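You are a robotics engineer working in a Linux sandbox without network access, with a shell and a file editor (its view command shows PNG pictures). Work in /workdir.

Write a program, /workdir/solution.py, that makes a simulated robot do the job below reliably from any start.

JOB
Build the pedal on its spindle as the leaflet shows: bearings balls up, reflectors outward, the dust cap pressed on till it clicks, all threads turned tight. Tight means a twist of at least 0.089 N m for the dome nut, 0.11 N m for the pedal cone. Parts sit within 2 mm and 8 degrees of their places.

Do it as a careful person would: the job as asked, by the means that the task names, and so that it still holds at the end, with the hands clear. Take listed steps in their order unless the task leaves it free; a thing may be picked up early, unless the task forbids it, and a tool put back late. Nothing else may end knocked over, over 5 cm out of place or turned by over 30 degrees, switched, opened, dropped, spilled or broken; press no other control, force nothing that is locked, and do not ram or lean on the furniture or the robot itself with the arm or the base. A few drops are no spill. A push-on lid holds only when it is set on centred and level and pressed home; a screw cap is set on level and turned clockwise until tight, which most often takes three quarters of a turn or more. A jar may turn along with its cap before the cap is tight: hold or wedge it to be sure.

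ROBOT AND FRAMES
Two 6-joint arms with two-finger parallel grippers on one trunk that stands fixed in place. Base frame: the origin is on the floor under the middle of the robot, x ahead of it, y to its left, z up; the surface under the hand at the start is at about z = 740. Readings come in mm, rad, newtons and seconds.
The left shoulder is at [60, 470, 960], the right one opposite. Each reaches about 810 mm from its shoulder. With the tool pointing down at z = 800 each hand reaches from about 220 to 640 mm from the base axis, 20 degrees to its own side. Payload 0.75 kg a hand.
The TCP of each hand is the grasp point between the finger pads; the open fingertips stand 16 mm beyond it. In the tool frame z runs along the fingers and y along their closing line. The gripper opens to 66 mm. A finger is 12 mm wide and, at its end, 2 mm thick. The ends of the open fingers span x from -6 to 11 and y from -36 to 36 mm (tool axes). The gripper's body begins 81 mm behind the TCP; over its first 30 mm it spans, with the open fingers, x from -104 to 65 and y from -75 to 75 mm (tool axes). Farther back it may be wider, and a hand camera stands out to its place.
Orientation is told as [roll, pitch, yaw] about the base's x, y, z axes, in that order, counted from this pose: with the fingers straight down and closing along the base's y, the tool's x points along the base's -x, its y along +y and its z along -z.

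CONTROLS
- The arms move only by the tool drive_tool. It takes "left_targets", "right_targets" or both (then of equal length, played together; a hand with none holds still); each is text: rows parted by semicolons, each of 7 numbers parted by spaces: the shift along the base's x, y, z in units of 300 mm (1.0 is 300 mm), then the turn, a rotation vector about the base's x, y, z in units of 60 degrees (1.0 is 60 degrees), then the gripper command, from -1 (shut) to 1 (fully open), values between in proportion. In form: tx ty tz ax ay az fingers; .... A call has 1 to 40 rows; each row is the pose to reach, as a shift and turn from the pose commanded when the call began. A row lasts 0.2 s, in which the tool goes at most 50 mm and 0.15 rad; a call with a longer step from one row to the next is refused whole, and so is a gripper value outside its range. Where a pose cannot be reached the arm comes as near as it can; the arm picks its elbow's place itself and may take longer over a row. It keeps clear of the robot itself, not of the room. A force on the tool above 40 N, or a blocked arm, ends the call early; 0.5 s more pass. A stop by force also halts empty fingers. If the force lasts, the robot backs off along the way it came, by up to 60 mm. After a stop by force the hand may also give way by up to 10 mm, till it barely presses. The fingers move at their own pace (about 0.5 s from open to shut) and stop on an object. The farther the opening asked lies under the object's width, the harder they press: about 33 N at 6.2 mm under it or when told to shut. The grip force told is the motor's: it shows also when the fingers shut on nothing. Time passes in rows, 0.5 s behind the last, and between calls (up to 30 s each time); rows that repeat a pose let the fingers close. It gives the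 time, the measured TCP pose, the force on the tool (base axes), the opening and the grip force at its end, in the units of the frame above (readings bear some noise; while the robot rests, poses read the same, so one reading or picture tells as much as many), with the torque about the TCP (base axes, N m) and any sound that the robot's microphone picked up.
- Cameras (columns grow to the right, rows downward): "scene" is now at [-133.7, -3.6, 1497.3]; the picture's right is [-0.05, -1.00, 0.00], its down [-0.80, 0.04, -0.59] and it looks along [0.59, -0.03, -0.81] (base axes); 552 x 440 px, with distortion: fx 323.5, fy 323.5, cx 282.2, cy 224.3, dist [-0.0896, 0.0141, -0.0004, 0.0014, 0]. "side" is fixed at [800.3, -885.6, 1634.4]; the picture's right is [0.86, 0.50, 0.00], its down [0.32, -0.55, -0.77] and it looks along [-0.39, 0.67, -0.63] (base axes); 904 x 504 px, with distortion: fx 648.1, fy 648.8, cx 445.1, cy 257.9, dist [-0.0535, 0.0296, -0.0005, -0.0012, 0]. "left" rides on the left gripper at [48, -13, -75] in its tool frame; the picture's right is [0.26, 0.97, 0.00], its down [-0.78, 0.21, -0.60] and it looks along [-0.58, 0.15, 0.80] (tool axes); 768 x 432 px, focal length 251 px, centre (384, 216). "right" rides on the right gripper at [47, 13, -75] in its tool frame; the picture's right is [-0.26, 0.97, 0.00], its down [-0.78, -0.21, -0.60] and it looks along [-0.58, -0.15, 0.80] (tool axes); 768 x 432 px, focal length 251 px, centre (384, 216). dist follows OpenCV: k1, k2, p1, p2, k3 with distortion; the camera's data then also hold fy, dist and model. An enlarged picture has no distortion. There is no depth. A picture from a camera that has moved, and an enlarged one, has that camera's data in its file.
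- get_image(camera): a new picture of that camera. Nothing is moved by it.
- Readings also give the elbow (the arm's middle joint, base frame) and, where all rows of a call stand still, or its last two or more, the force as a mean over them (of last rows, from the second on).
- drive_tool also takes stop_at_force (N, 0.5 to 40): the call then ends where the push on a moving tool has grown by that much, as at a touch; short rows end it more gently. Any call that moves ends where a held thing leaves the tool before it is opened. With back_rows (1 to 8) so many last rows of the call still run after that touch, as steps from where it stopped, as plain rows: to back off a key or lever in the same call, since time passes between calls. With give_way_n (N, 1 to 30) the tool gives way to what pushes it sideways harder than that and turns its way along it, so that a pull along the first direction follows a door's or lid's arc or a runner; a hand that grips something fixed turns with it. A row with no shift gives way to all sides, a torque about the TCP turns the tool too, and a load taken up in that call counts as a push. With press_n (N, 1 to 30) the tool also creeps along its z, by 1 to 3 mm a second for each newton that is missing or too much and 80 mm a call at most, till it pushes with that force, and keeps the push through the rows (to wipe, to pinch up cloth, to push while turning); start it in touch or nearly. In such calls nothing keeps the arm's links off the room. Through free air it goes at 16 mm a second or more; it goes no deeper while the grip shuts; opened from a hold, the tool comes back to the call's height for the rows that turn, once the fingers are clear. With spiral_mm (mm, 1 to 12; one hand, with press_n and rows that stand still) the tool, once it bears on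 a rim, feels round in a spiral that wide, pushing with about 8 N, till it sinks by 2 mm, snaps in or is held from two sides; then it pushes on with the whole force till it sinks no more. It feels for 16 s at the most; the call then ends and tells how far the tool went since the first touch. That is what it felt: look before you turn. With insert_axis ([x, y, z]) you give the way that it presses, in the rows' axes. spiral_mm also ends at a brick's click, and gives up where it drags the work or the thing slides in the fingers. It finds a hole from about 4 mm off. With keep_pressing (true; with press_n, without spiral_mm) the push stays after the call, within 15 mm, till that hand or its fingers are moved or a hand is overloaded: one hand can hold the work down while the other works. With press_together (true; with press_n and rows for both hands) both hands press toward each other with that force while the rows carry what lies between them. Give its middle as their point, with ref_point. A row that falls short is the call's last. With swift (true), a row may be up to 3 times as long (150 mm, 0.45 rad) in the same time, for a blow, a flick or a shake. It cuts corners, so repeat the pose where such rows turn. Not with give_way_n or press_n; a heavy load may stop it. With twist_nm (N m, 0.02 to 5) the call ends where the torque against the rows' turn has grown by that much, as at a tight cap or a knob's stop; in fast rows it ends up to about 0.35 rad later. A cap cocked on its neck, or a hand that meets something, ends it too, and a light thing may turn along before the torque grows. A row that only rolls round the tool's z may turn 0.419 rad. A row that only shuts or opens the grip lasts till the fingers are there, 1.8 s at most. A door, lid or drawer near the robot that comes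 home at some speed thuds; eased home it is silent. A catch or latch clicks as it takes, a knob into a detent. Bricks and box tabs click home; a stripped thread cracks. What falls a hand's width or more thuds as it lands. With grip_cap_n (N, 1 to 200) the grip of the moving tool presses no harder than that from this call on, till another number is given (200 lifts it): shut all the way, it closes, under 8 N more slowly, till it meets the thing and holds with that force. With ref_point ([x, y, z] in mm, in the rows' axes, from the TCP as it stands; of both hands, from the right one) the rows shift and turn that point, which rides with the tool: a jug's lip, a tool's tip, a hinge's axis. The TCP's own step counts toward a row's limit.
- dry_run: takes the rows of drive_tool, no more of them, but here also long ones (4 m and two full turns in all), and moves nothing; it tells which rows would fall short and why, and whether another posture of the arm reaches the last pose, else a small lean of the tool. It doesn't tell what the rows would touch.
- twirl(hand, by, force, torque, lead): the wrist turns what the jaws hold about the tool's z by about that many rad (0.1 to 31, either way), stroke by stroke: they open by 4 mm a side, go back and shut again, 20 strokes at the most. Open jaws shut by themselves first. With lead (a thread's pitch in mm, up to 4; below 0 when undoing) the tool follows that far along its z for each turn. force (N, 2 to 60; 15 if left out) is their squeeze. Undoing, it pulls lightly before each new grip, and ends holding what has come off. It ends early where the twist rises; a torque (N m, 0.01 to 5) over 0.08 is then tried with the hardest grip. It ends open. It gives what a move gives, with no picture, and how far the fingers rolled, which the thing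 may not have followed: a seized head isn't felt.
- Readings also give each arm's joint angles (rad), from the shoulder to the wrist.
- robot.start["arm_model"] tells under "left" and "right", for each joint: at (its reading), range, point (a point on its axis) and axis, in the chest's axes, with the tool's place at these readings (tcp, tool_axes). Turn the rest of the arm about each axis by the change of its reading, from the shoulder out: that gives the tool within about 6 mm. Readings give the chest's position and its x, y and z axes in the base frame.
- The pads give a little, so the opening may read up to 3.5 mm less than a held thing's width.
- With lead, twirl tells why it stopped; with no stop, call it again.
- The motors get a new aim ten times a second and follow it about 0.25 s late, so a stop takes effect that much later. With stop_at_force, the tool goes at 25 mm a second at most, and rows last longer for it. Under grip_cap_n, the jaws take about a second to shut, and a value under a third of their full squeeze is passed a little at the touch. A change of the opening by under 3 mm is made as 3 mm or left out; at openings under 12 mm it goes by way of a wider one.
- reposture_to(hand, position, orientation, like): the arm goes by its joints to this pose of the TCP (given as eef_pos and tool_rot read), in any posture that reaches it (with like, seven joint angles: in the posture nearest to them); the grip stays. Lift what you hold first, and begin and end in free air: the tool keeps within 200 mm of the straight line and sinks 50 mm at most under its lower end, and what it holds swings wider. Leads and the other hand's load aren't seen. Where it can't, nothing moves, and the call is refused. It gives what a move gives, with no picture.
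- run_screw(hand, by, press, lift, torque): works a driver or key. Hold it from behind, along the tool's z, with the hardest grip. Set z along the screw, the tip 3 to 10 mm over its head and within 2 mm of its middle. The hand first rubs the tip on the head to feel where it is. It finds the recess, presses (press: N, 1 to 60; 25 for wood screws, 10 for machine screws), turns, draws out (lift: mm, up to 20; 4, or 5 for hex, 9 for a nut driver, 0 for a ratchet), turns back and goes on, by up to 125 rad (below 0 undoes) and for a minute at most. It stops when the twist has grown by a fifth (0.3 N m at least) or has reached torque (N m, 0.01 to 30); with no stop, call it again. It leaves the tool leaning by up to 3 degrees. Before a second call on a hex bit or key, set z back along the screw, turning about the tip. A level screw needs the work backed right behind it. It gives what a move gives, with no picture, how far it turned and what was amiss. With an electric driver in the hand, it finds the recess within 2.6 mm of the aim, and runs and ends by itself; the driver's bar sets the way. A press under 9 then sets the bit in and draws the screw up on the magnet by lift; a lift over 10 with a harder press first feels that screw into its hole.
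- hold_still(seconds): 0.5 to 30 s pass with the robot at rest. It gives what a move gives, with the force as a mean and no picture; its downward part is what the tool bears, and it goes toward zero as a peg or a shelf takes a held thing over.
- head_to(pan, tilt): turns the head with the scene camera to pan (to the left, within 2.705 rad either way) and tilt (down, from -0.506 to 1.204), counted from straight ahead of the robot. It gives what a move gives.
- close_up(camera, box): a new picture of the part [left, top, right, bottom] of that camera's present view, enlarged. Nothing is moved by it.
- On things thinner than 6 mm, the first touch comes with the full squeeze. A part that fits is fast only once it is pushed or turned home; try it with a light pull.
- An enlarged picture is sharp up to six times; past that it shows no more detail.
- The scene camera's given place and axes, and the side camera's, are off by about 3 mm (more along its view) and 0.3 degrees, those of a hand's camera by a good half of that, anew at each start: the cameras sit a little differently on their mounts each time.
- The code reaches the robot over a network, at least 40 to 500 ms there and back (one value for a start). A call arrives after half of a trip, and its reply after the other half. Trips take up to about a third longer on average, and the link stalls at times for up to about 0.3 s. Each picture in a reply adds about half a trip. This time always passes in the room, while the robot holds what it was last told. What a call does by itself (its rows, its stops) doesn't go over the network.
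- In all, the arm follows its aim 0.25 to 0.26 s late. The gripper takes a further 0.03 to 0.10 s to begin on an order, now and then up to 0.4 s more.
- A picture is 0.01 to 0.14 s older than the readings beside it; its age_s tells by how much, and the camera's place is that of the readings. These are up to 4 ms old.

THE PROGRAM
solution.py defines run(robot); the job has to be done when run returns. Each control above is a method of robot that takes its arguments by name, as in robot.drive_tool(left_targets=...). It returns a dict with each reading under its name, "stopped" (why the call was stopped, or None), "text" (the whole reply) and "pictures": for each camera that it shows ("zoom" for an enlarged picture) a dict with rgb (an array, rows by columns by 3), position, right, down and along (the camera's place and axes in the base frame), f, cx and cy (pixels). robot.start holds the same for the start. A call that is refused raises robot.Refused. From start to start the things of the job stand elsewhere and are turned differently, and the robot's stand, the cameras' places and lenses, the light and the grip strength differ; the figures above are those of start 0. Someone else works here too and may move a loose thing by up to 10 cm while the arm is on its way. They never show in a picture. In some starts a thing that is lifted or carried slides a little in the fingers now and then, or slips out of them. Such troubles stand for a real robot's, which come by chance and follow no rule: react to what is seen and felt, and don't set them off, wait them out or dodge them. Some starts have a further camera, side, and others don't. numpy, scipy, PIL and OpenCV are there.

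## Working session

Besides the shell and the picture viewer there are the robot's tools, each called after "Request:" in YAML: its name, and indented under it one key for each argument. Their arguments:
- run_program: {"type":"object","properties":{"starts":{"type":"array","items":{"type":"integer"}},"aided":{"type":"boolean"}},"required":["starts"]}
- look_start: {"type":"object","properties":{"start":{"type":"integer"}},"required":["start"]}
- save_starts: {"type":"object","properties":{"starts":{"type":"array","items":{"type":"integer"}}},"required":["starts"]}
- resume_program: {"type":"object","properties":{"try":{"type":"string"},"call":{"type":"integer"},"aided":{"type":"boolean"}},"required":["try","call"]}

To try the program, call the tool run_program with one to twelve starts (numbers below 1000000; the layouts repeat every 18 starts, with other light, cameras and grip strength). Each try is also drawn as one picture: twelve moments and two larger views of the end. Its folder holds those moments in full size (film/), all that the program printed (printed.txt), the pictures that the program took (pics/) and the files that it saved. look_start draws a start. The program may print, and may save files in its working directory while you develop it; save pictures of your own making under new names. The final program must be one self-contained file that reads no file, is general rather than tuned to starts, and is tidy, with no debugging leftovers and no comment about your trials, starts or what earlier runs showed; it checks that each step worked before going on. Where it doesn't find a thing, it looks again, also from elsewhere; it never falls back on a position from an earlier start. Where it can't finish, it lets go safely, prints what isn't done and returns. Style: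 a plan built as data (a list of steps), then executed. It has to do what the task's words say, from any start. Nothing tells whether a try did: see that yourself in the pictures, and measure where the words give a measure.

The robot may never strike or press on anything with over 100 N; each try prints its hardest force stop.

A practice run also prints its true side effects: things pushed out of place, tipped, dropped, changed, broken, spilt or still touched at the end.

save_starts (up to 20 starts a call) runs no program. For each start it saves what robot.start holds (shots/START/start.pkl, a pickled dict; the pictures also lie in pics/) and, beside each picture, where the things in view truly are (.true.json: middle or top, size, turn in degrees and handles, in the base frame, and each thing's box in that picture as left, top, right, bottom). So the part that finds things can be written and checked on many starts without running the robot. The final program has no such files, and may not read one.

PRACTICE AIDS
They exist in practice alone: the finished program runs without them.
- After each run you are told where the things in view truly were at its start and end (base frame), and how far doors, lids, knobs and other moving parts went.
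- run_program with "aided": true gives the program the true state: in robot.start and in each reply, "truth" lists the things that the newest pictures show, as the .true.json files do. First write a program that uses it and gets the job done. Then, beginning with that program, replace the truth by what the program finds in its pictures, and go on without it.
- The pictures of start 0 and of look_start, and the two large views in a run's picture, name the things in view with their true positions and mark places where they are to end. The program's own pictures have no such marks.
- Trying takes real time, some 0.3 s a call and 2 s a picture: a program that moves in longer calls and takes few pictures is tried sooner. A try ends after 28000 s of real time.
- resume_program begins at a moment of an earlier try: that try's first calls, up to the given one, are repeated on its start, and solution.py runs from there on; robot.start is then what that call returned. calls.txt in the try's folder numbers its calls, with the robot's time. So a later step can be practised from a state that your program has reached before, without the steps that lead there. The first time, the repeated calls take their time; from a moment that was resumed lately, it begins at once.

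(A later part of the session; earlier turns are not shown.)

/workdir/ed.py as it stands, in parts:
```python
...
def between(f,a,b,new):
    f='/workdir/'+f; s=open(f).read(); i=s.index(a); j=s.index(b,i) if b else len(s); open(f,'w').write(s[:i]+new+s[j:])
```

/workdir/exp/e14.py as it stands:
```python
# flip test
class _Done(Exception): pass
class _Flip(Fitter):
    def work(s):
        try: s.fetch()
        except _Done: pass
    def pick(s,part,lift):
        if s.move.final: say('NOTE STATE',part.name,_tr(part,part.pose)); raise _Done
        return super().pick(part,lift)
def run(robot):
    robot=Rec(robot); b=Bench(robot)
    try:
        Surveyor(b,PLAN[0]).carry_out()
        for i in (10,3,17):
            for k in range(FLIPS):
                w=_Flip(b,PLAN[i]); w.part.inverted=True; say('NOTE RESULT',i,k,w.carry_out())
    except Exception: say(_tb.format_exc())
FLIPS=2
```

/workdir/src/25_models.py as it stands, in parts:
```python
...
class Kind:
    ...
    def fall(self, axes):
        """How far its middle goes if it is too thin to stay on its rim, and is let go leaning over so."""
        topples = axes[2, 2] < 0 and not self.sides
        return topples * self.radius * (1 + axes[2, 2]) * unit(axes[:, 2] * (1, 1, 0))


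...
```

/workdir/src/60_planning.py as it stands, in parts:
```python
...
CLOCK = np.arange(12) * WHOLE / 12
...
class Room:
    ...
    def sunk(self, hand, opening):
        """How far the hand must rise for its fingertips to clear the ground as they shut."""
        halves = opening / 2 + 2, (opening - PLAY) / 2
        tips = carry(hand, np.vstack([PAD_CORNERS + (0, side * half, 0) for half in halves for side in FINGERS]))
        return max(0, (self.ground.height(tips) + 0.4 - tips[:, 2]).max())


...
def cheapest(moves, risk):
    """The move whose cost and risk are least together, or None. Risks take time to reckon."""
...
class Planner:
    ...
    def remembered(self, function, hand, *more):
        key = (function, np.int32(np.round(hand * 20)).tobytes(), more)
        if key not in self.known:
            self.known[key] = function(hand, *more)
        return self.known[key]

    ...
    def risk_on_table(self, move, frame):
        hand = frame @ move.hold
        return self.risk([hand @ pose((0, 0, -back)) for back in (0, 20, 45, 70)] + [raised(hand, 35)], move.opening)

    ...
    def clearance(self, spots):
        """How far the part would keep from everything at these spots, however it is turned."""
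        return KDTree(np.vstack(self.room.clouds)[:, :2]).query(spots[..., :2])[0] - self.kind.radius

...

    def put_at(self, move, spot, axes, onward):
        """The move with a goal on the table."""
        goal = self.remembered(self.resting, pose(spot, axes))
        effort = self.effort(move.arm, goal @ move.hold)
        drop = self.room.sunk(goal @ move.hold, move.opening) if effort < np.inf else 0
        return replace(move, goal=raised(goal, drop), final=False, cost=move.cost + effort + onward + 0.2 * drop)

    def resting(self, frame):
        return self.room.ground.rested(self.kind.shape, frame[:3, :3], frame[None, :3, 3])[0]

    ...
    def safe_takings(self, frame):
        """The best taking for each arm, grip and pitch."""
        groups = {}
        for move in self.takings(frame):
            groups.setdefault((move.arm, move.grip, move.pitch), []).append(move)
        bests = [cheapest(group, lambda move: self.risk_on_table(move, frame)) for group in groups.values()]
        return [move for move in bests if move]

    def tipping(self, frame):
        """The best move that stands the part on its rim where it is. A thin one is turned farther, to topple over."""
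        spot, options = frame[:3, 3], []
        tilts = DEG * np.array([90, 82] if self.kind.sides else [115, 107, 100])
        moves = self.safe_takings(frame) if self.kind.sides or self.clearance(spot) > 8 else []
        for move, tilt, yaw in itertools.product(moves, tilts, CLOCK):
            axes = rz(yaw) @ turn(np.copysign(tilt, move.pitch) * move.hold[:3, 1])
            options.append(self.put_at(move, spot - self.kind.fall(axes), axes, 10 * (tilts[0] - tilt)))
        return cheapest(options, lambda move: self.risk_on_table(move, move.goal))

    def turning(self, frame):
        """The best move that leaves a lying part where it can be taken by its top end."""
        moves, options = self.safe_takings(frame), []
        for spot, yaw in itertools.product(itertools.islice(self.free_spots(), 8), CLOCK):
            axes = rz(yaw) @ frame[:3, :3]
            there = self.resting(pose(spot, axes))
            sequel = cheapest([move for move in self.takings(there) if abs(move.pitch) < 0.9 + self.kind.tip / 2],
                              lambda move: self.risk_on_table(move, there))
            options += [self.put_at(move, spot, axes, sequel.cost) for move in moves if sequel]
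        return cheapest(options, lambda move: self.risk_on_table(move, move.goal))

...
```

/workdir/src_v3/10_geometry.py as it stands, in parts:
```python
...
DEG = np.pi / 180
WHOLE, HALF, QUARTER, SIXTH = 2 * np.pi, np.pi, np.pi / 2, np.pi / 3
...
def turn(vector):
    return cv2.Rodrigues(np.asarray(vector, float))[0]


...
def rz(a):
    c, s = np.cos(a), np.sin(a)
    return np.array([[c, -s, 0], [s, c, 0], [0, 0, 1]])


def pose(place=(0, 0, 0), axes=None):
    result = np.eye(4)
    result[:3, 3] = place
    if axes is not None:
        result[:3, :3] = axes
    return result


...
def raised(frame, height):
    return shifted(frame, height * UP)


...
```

```bash
cd /workdir && cat > _e.py <<'EOF'
from ed import *
f='src/60_planning.py'
between(f,'''    def tipping(self, frame):''','''    def turning(''','''    def tipping(self, frame):
        """The best move that stands the part on its rim where it is. A thin one is turned farther, to topple over."""
        spot, options = frame[:3, 3], []
        tilts, lifts = ((90, 82), (0,)) if self.kind.sides else ((115, 107, 100), (0, 15))
        moves = self.safe_takings(frame) if self.kind.sides or self.clearance(spot) > 8 else []
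        for move, tilt, lift, yaw in itertools.product(moves, tilts, lifts, CLOCK):
            axes = rz(yaw) @ turn(np.copysign(tilt * DEG, move.pitch) * move.hold[:3, 1])
            cost = 10 * DEG * (tilts[0] - tilt)
            options.append(self.put_at(move, spot - self.kind.fall(axes), axes, cost, lift))
        return cheapest(options, lambda move: self.risk_on_table(move, move.goal))

''')
between(f,'''    def put_at(''','''    def resting(''','''    def put_at(self, move, spot, axes, onward, lift=0):
        """The move with a goal on the table, or a little above it."""
        goal = raised(self.remembered(self.resting, pose(spot, axes)), lift)
        effort = self.effort(move.arm, goal @ move.hold) + 0.1 * lift
        drop = self.room.sunk(goal @ move.hold, move.opening) if effort < np.inf else 0
        return replace(move, goal=raised(goal, drop), final=False, cost=move.cost + effort + onward + 0.2 * drop)

''')
EOF
python3 _e.py; cd exp; ./two.sh "python3 t1.py 047_start142 047_start146" "python3 t1.py 047_start149 047_start155" | grep -v "cap\|True"; cd ..; ./build.sh exp/trace.py exp/e14.py
```

```text
142 outer plate left pitch -5 lean-5 az-95 -> lean-5 az-90 tilt 0 [510. 340. 743.] False cost 12.7 8.5s
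142 outer plate left pitch 50 lean50 az-90 -> lean-50 az90 tilt 100 [510. 299. 787.] False cost 9.6 0.2s
142 bearing right pitch -10 lean-10 az28 -> lean-10 az-30 tilt 0 [ 290. -140.  743.] False cost 21.8 7.4s
142 bearing right pitch -40 lean-40 az-0 -> lean60 az180 tilt 100 [ 280. -140.  766.] False cost 18.3 6.8s
146 outer plate left pitch -5 lean-5 az-106 -> lean-5 az-90 tilt 0 [490. 420. 743.] False cost 12.7 8.3s
146 outer plate left pitch 50 lean50 az-90 -> lean-50 az90 tilt 100 [490. 379. 787.] False cost 9.6 0.2s
146 bearing right pitch -10 lean-10 az34 -> lean-10 az45 tilt 0 [ 400. -190.  752.] False cost 20.4 14.5s
146 bearing right pitch -40 lean-40 az75 -> lean60 az135 tilt 100 [ 393. -183.  775.] False cost 17.5 13.9s
149 outer plate left pitch -10 lean-10 az-81 -> lean4 az-90 tilt 14 [530. 190. 752.] False cost 14.9 6.0s
149 outer plate left pitch 45 lean45 az-90 -> lean-55 az90 tilt 100 [530. 150. 802.] False cost 11.6 0.2s
149 bearing right pitch 10 lean10 az28 -> lean10 az45 tilt 0 [500. -80. 752.] False cost 20.9 7.7s
149 bearing right pitch -40 lean-40 az165 -> lean60 az-15 tilt 100 [510. -83. 775.] False cost 17.0 8.4s
149 bearing right pitch 0 lean-0 az-75 -> lean0 az-15 tilt 0 [360.   0. 740.] False cost 6.5 3.3s
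155 outer plate left pitch -10 lean-10 az-92 -> lean4 az-90 tilt 14 [580. 340. 752.] False cost 13.3 9.1s
155 outer plate left pitch 50 lean50 az-90 -> lean-50 az90 tilt 100 [580. 300. 787.] False cost 9.9 0.2s
155 bearing right pitch -10 lean-10 az43 -> lean-10 az45 tilt 0 [ 350. -210.  752.] False cost 20.0 11.8s
155 bearing right pitch 50 lean50 az105 -> lean-50 az-75 tilt 100 [ 347. -200.  775.] False cost 17.1 11.6s
2913 solution.py
```

```bash
cd /workdir && cat > _e.py <<'EOF'
from ed import *
f='src/60_planning.py'
between(f,'''    def tipping(self, frame):''','''    def turning(''','''    def tipping(self, frame):
        """The best move that stands the part on its rim where it is. A thin one is turned farther, to topple over."""
        spot, options = frame[:3, 3], []
        if self.kind.sides:
            ends = [(tilt, 0, 10 * (QUARTER - tilt)) for tilt in (QUARTER, 82 * DEG)]
        elif self.clearance(spot) > 8:
            ends = [(QUARTER + over, lift, 25 / over / self.kind.radius)
                    for over in (10 * DEG, 20 * DEG, 30 * DEG) for lift in (0, 15, 35)]
        else:
            return None
        for move, (tilt, lift, cost), yaw in itertools.product(self.safe_takings(frame), ends, CLOCK):
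            if tilt - abs(move.pitch) < 81 * DEG:
                axes = rz(yaw) @ turn(np.copysign(tilt, move.pitch) * move.hold[:3, 1])
                options.append(self.put_at(move, spot - self.kind.fall(axes), axes, cost, lift))
        return cheapest(options, lambda move: self.risk_on_table(move, move.goal))

''')
EOF
python3 _e.py; cd exp; ./two.sh "python3 t1.py 047_start142 047_start146" "python3 t1.py 047_start149 047_start155" | grep -v "cap\|True"; cd ..; ./build.sh exp/trace.py exp/e14.py
```

```text
142 outer plate left pitch -5 lean-5 az-95 -> lean-5 az-90 tilt 0 [510. 340. 743.] False cost 13.1 7.3s
142 outer plate left pitch 50 lean50 az-90 -> lean-50 az90 tilt 100 [510. 299. 787.] False cost 10.0 0.2s
142 bearing right pitch -20 lean-20 az28 -> lean-20 az-60 tilt 0 [410.   0. 743.] False cost 31.8 4.9s
142 bearing left pitch -40 lean-40 az60 -> lean70 az-120 tilt 110 [406.  -7. 786.] False cost 27.5 5.1s
146 outer plate left pitch -5 lean-5 az-106 -> lean-5 az-90 tilt 0 [490. 420. 743.] False cost 13.1 7.3s
146 outer plate left pitch 50 lean50 az-90 -> lean-50 az90 tilt 100 [490. 379. 787.] False cost 10.0 0.2s
146 bearing right pitch -10 lean-10 az34 -> lean-10 az-75 tilt 0 [430. -40. 743.] False cost 33.9 4.7s
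146 bearing left pitch 50 lean50 az-105 -> lean-50 az75 tilt 100 [427. -50. 786.] False cost 30.5 5.6s
149 outer plate left pitch -10 lean-10 az-81 -> lean4 az-90 tilt 14 [530. 190. 752.] False cost 15.3 5.4s
149 outer plate left pitch 45 lean45 az-90 -> lean-55 az90 tilt 100 [530. 150. 802.] False cost 12.0 0.2s
149 bearing right pitch 10 lean10 az28 -> lean-4 az45 tilt 14 [370. -70. 743.] False cost 33.0 4.4s
149 bearing right pitch 50 lean50 az105 -> lean-50 az-75 tilt 100 [367. -60. 786.] False cost 29.7 5.2s
155 outer plate left pitch -10 lean-10 az-92 -> lean4 az-90 tilt 14 [580. 340. 752.] False cost 13.7 7.5s
155 outer plate left pitch 50 lean50 az-90 -> lean-50 az90 tilt 100 [580. 300. 787.] False cost 10.3 0.2s
155 bearing right pitch 0 lean0 az43 -> lean0 az15 tilt 0 [370. -90. 751.] False cost 29.2 5.0s
155 bearing right pitch -40 lean-40 az-15 -> lean70 az135 tilt 110 [364. -84. 795.] False cost 25.9 5.5s
2918 solution.py
```

Request:
run_program:
  starts: [142,146,149,155]
  aided: true

```text
start 142: the program ran to its end; ended at 1615 s after 917 calls; force stops 5, the hardest at 41 N; side effects: pedal plate is still touched; picture: runs/049_start142/film.png
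truly, at the start (base frame, mm): pedal spindle middle [390.0, -68.0, 805.0], turned -143.0 degrees; blue seal middle [256.0, -224.0, 758.0], turned -92.0 degrees; pedal bearing middle [254.0, -281.0, 760.0], turned -92.0 degrees; studded end plate middle [435.0, 170.0, 789.0], turned 159.0 degrees; pedal barrel middle [350.0, 194.0, 782.0], turned -119.0 degrees; rubber tread block middle [322.0, 148.0, 782.0], turned -51.0 degrees; amber reflector middle [368.0, -366.0, 779.0], turned -92.0 degrees; rubber tread block middle [420.0, 112.0, 782.0], turned 42.0 degrees; amber reflector middle [366.0, -414.0, 779.0], turned -92.0 degrees; outer end plate middle [308.0, 254.0, 762.0], turned -95.0 degrees; pedal washer middle [252.0, -341.0, 759.0], turned -92.0 degrees; pedal washer middle [249.0, -396.0, 759.0], turned -92.0 degrees; pedal bearing middle [311.0, -339.0, 760.0], turned -92.0 degrees; dome nut middle [324.0, -306.0, 756.0], turned 162.0 degrees; dome nut middle [301.0, -232.0, 756.0], turned -118.0 degrees; pedal cone middle [345.0, -444.0, 753.0], turned 34.0 degrees
truly, at the end (base frame, mm): pedal spindle middle [390.0, -68.0, 805.0], turned -143.0 degrees; blue seal middle [256.0, -224.0, 758.0], turned -92.0 degrees; pedal bearing middle [251.0, -85.0, 743.0], turned 51.0 degrees; studded end plate middle [435.0, 170.0, 789.0], turned 159.0 degrees; pedal barrel middle [350.0, 194.0, 782.0], turned -119.0 degrees; rubber tread block middle [322.0, 148.0, 782.0], turned -51.0 degrees; amber reflector middle [368.0, -366.0, 779.0], turned -92.0 degrees; rubber tread block middle [420.0, 112.0, 782.0], turned 42.0 degrees; amber reflector middle [366.0, -414.0, 779.0], turned -92.0 degrees; outer end plate middle [298.0, 483.0, 987.0], turned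 -144.0 degrees; pedal washer middle [252.0, -341.0, 759.0], turned -92.0 degrees; pedal washer middle [249.0, -396.0, 759.0], turned -92.0 degrees; pedal bearing middle [311.0, -339.0, 760.0], turned -92.0 degrees; dome nut middle [324.0, -306.0, 756.0], turned 162.0 degrees; dome nut middle [301.0, -232.0, 756.0], turned -118.0 degrees; pedal cone middle [345.0, -444.0, 753.0], turned 34.0 degrees
fit the outer plate: the outer plate is not where it was
fit the outer plate: the outer plate could not be taken as it must go on
fit the outer plate: the outer plate could not be taken as it must go on
fit the outer plate: the outer plate is not where it was
fit the outer plate: the outer plate could not be taken as it must go on
fit the outer plate: the outer plate could not be taken as it must go on
fit the outer plate: the outer plate could not be taken as it must go on
fit the outer plate: the outer plate could not be taken as it must go on
fit the outer plate: the outer plate could not be taken as it must go on
fit the outer plate: stopped in row 13 (left hand): the force on the tool passed its limit at 40 N (the readings are from after the stop); the commanded pose is now the measured one
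fit the outer plate: stopped in row 21 (left hand): the force on the tool passed its limit at 41 N (the readings are from after the stop); the commanded pose is now the measured one
fit the outer plate: stopped in row 15 (left hand): the force on the tool passed its limit at 40 N (the readings are from after the stop); the commanded pose is now the measured one
fit the outer plate: stopped in row 15 (left hand): the force on the tool passed its limit at 40 N (the readings are from after the stop); the commanded pose is now the measured one
fit the outer plate: stopped in row 21 (left hand): the force on the tool passed its limit at 40 N (the readings are from after the stop); the commanded pose is now the measured one
fit the inner bearing: the bearing is not where it was

start 146: the program ran to its end; ended at 521 s after 318 calls; force stops 0; side effects: none; picture: runs/049_start146/film.png
truly, at the start (base frame, mm): pedal spindle middle [525.0, -39.0, 805.0], turned 69.0 degrees; blue seal middle [378.0, -158.0, 758.0], turned -101.0 degrees; pedal bearing middle [367.0, -214.0, 760.0], turned -101.0 degrees; studded end plate middle [614.0, 316.0, 791.0], turned 103.0 degrees; pedal barrel middle [532.0, 225.0, 782.0], turned -135.0 degrees; rubber tread block middle [571.0, 128.0, 782.0], turned 143.0 degrees; amber reflector middle [467.0, -315.0, 779.0], turned -101.0 degrees; rubber tread block middle [527.0, 164.0, 782.0], turned -44.0 degrees; amber reflector middle [458.0, -362.0, 779.0], turned -101.0 degrees; outer end plate middle [503.0, 286.0, 762.0], turned -106.0 degrees; pedal washer middle [356.0, -273.0, 759.0], turned -101.0 degrees; pedal washer middle [346.0, -327.0, 759.0], turned -101.0 degrees; pedal bearing middle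 [415.0, -279.0, 760.0], turned -101.0 degrees; dome nut middle [461.0, -233.0, 756.0], turned 105.0 degrees; dome nut middle [493.0, -278.0, 756.0], turned 17.0 degrees; pedal cone middle [301.0, -326.0, 750.0], turned 81.0 degrees
truly, at the end (base frame, mm): pedal spindle middle [525.0, -39.0, 805.0], turned 69.0 degrees; blue seal middle [378.0, -158.0, 758.0], turned -101.0 degrees; pedal bearing middle [314.0, 62.0, 743.0], turned 152.0 degrees; studded end plate middle [614.0, 316.0, 791.0], turned 103.0 degrees; pedal barrel middle [532.0, 225.0, 782.0], turned -135.0 degrees; rubber tread block middle [571.0, 128.0, 782.0], turned 143.0 degrees; amber reflector middle [467.0, -315.0, 779.0], turned -101.0 degrees; rubber tread block middle [527.0, 164.0, 782.0], turned -44.0 degrees; amber reflector middle [458.0, -362.0, 779.0], turned -101.0 degrees; outer end plate middle [334.0, -17.0, 743.0], turned 143.0 degrees; pedal washer middle [356.0, -273.0, 759.0], turned -101.0 degrees; pedal washer middle [346.0, -327.0, 759.0], turned -101.0 degrees; pedal bearing middle [415.0, -279.0, 760.0], turned -101.0 degrees; dome nut middle [461.0, -233.0, 756.0], turned 105.0 degrees; dome nut middle [493.0, -278.0, 756.0], turned 17.0 degrees; pedal cone middle [301.0, -326.0, 750.0], turned 81.0 degrees
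fit the inner bearing: the bearing is not where it was

start 149: the program ran to its end; ended at 960 s after 467 calls; force stops 0; side effects: none; picture: runs/049_start149/film.png
truly, at the start (base frame, mm): pedal spindle middle [477.0, 121.0, 805.0], turned -22.0 degrees; blue seal middle [467.0, -68.0, 758.0], turned -77.0 degrees; pedal bearing middle [480.0, -123.0, 760.0], turned -77.0 degrees; studded end plate middle [584.0, 470.0, 785.0], turned 47.0 degrees; pedal barrel middle [491.0, 278.0, 782.0], turned 11.0 degrees; rubber tread block middle [499.0, 322.0, 782.0], turned -117.0 degrees; amber reflector middle [612.0, -175.0, 779.0], turned -77.0 degrees; rubber tread block middle [464.0, 371.0, 782.0], turned 103.0 degrees; amber reflector middle [623.0, -221.0, 779.0], turned -77.0 degrees; outer end plate middle [411.0, 428.0, 762.0], turned -81.0 degrees; pedal washer middle [494.0, -182.0, 759.0], turned -77.0 degrees; pedal washer middle [506.0, -235.0, 759.0], turned -77.0 degrees; pedal bearing middle [550.0, -163.0, 760.0], turned -77.0 degrees; dome nut middle [579.0, -138.0, 756.0], turned -100.0 degrees; dome nut middle [522.0, -92.0, 756.0], turned 27.0 degrees; pedal cone middle [608.0, -269.0, 750.0], turned 7.0 degrees
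truly, at the end (base frame, mm): pedal spindle middle [477.0, 121.0, 805.0], turned -22.0 degrees; blue seal middle [467.0, -68.0, 758.0], turned -77.0 degrees; pedal bearing middle [345.0, -14.0, 743.0], turned -34.0 degrees; studded end plate middle [584.0, 470.0, 785.0], turned 47.0 degrees; pedal barrel middle [491.0, 278.0, 782.0], turned 11.0 degrees; rubber tread block middle [499.0, 322.0, 782.0], turned -117.0 degrees; amber reflector middle [612.0, -175.0, 779.0], turned -77.0 degrees; rubber tread block middle [464.0, 371.0, 782.0], turned 103.0 degrees; amber reflector middle [623.0, -221.0, 779.0], turned -77.0 degrees; outer end plate middle [375.0, 92.0, 743.0], turned 126.0 degrees; pedal washer middle [494.0, -182.0, 759.0], turned -77.0 degrees; pedal washer middle [506.0, -235.0, 759.0], turned -77.0 degrees; pedal bearing middle [550.0, -163.0, 760.0], turned -77.0 degrees; dome nut middle [579.0, -138.0, 756.0], turned -100.0 degrees; dome nut middle [522.0, -92.0, 756.0], turned 27.0 degrees; pedal cone middle [608.0, -269.0, 750.0], turned 7.0 degrees
fit the outer plate: the outer plate is not where it was
fit the outer plate: the outer plate is not where it was
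fit the inner bearing: the bearing is not where it was
fit the inner bearing: the bearing is not where it was
fit the inner bearing: the bearing is not where it was
fit the inner bearing: the bearing is not where it was
fit the inner bearing: the bearing is not where it was
fit the inner bearing: the bearing is not where it was

start 155: the program ran to its end; ended at 812 s after 456 calls; force stops 0; side effects: none; picture: runs/049_start155/film.png
truly, at the start (base frame, mm): pedal spindle middle [419.0, 78.0, 805.0], turned 149.0 degrees; blue seal middle [334.0, -63.0, 758.0], turned -92.0 degrees; pedal bearing middle [332.0, -120.0, 760.0], turned -92.0 degrees; studded end plate middle [557.0, 352.0, 780.0], turned 87.0 degrees; pedal barrel middle [483.0, 235.0, 782.0], turned 73.0 degrees; rubber tread block middle [426.0, 345.0, 782.0], turned -78.0 degrees; amber reflector middle [446.0, -205.0, 779.0], turned -92.0 degrees; rubber tread block middle [415.0, 233.0, 782.0], turned 4.0 degrees; amber reflector middle [444.0, -253.0, 779.0], turned -92.0 degrees; outer end plate middle [372.0, 380.0, 762.0], turned -92.0 degrees; pedal washer middle [330.0, -180.0, 759.0], turned -92.0 degrees; pedal washer middle [328.0, -235.0, 759.0], turned -92.0 degrees; pedal bearing middle [389.0, -178.0, 760.0], turned -92.0 degrees; dome nut middle [467.0, -111.0, 756.0], turned -75.0 degrees; dome nut middle [406.0, -129.0, 756.0], turned 63.0 degrees; pedal cone middle [338.0, -286.0, 750.0], turned -4.0 degrees
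truly, at the end (base frame, mm): pedal spindle middle [419.0, 78.0, 805.0], turned 149.0 degrees; blue seal middle [334.0, -63.0, 758.0], turned -92.0 degrees; pedal bearing middle [258.0, -102.0, 743.0], turned 76.0 degrees; studded end plate middle [557.0, 352.0, 780.0], turned 87.0 degrees; pedal barrel middle [483.0, 235.0, 782.0], turned 73.0 degrees; rubber tread block middle [426.0, 345.0, 782.0], turned -78.0 degrees; amber reflector middle [446.0, -205.0, 779.0], turned -92.0 degrees; rubber tread block middle [415.0, 233.0, 782.0], turned 4.0 degrees; amber reflector middle [444.0, -253.0, 779.0], turned -92.0 degrees; outer end plate middle [497.0, 529.0, 743.0], turned -137.0 degrees; pedal washer middle [330.0, -180.0, 759.0], turned -92.0 degrees; pedal washer middle [328.0, -235.0, 759.0], turned -92.0 degrees; pedal bearing middle [253.0, -83.0, 750.0], turned -31.0 degrees; dome nut middle [467.0, -111.0, 756.0], turned -75.0 degrees; dome nut middle [406.0, -129.0, 756.0], turned 63.0 degrees; pedal cone middle [338.0, -286.0, 750.0], turned -4.0 degrees
fit the outer plate: the outer plate could not be taken as it must go on
fit the outer plate: the outer plate is not where it was
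fit the inner bearing: the bearing is not where it was
fit the inner bearing: the bearing is not where it was
fit the inner bearing: the bearing is not where it was
```

```bash
cd /workdir; ls; wc -l src/*.py; diff -r src src_v3 | head -300
```

```text
_e.py
build.sh
cache
dumps
ed.py
exp
pics
runs
shots
solution.py
src
src_v1
src_v2
src_v3
start0
tools_mont.py
up.py
v
   134 src/10_geometry.py
   233 src/20_shape.py
   320 src/25_models.py
   275 src/30_fit.py
   368 src/40_arm.py
   179 src/45_finding.py
   204 src/50_bench.py
   354 src/60_planning.py
   656 src/70_skills.py
    61 src/80_plan.py
  2784 total
diff -r src/25_models.py src_v3/25_models.py
239,243d238
<     def fall(self, axes):
<         """How far its middle goes if it is too thin to stay on its rim, and is let go leaning over so."""
<         topples = axes[2, 2] < 0 and not self.sides
<         return topples * self.radius * (1 + axes[2, 2]) * unit(axes[:, 2] * (1, 1, 0))
< 
278c273
< CAP = Kind("dust cap", cap_shape(), [Grip((0, 0, 9.0), 29.5)], sides=(rx(QUARTER),), squeeze=4.5, top=(19.0, 12.5))
---
> CAP = Kind("dust cap", cap_shape(), [Grip((0, 0, 9.0), 29.5)], squeeze=4.5, top=(19.0, 12.5))
diff -r src/60_planning.py src_v3/60_planning.py
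170,173d169
<     def clearance(self, spots):
<         """How far the part would keep from everything at these spots, however it is turned."""
<         return KDTree(np.vstack(self.room.clouds)[:, :2]).query(spots[..., :2])[0] - self.kind.radius
< 
178c174
<         clear = self.clearance(spots)
---
>         clear = KDTree(np.vstack(self.room.clouds)[:, :2]).query(spots[:, :2])[0] - radius
187,190c183,186
<     def put_at(self, move, spot, axes, onward, lift=0):
<         """The move with a goal on the table, or a little above it."""
<         goal = raised(self.remembered(self.resting, pose(spot, axes)), lift)
<         effort = self.effort(move.arm, goal @ move.hold) + 0.1 * lift
---
>     def put_at(self, move, spot, axes, onward):
>         """The move with a goal on the table."""
>         goal = self.remembered(self.resting, pose(spot, axes))
>         effort = self.effort(move.arm, goal @ move.hold)
233,245c229,233
<         """The best move that stands the part on its rim where it is. A thin one is turned farther, to topple over."""
<         spot, options = frame[:3, 3], []
<         if self.kind.sides:
<             ends = [(tilt, 0, 10 * (QUARTER - tilt)) for tilt in (QUARTER, 82 * DEG)]
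<         elif self.clearance(spot) > 8:
<             ends = [(QUARTER + over, lift, 25 / over / self.kind.radius)
<                     for over in (10 * DEG, 20 * DEG, 30 * DEG) for lift in (0, 15, 35)]
<         else:
<             return None
<         for move, (tilt, lift, cost), yaw in itertools.product(self.safe_takings(frame), ends, CLOCK):
<             if tilt - abs(move.pitch) < 81 * DEG:
<                 axes = rz(yaw) @ turn(np.copysign(tilt, move.pitch) * move.hold[:3, 1])
<                 options.append(self.put_at(move, spot - self.kind.fall(axes), axes, cost, lift))
---
>         """The best move that stands the part on its rim where it is."""
>         options = []
>         for move, tilt, yaw in itertools.product(self.safe_takings(frame), (QUARTER, 82 * DEG), CLOCK):
>             axes = rz(yaw) @ turn(np.copysign(tilt, move.pitch) * move.hold[:3, 1])
>             options.append(self.put_at(move, frame[:3, 3], axes, 10 * (QUARTER - tilt)))
diff -r src/70_skills.py src_v3/70_skills.py
184,185c184
<         fall = part.kind.fall(goal[:3, :3])
<         part.pose = bench.ground.rested(part.shape, part.kind.settled(goal[:3, :3]), (part.middle + fall)[None])[0]
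---
>         part.pose = bench.ground.rested(part.shape, part.kind.settled(goal[:3, :3]), part.middle[None])[0]
187c186
<         part.note_ends(part.inverted and not fall.any())
---
>         part.note_ends(part.inverted)
```

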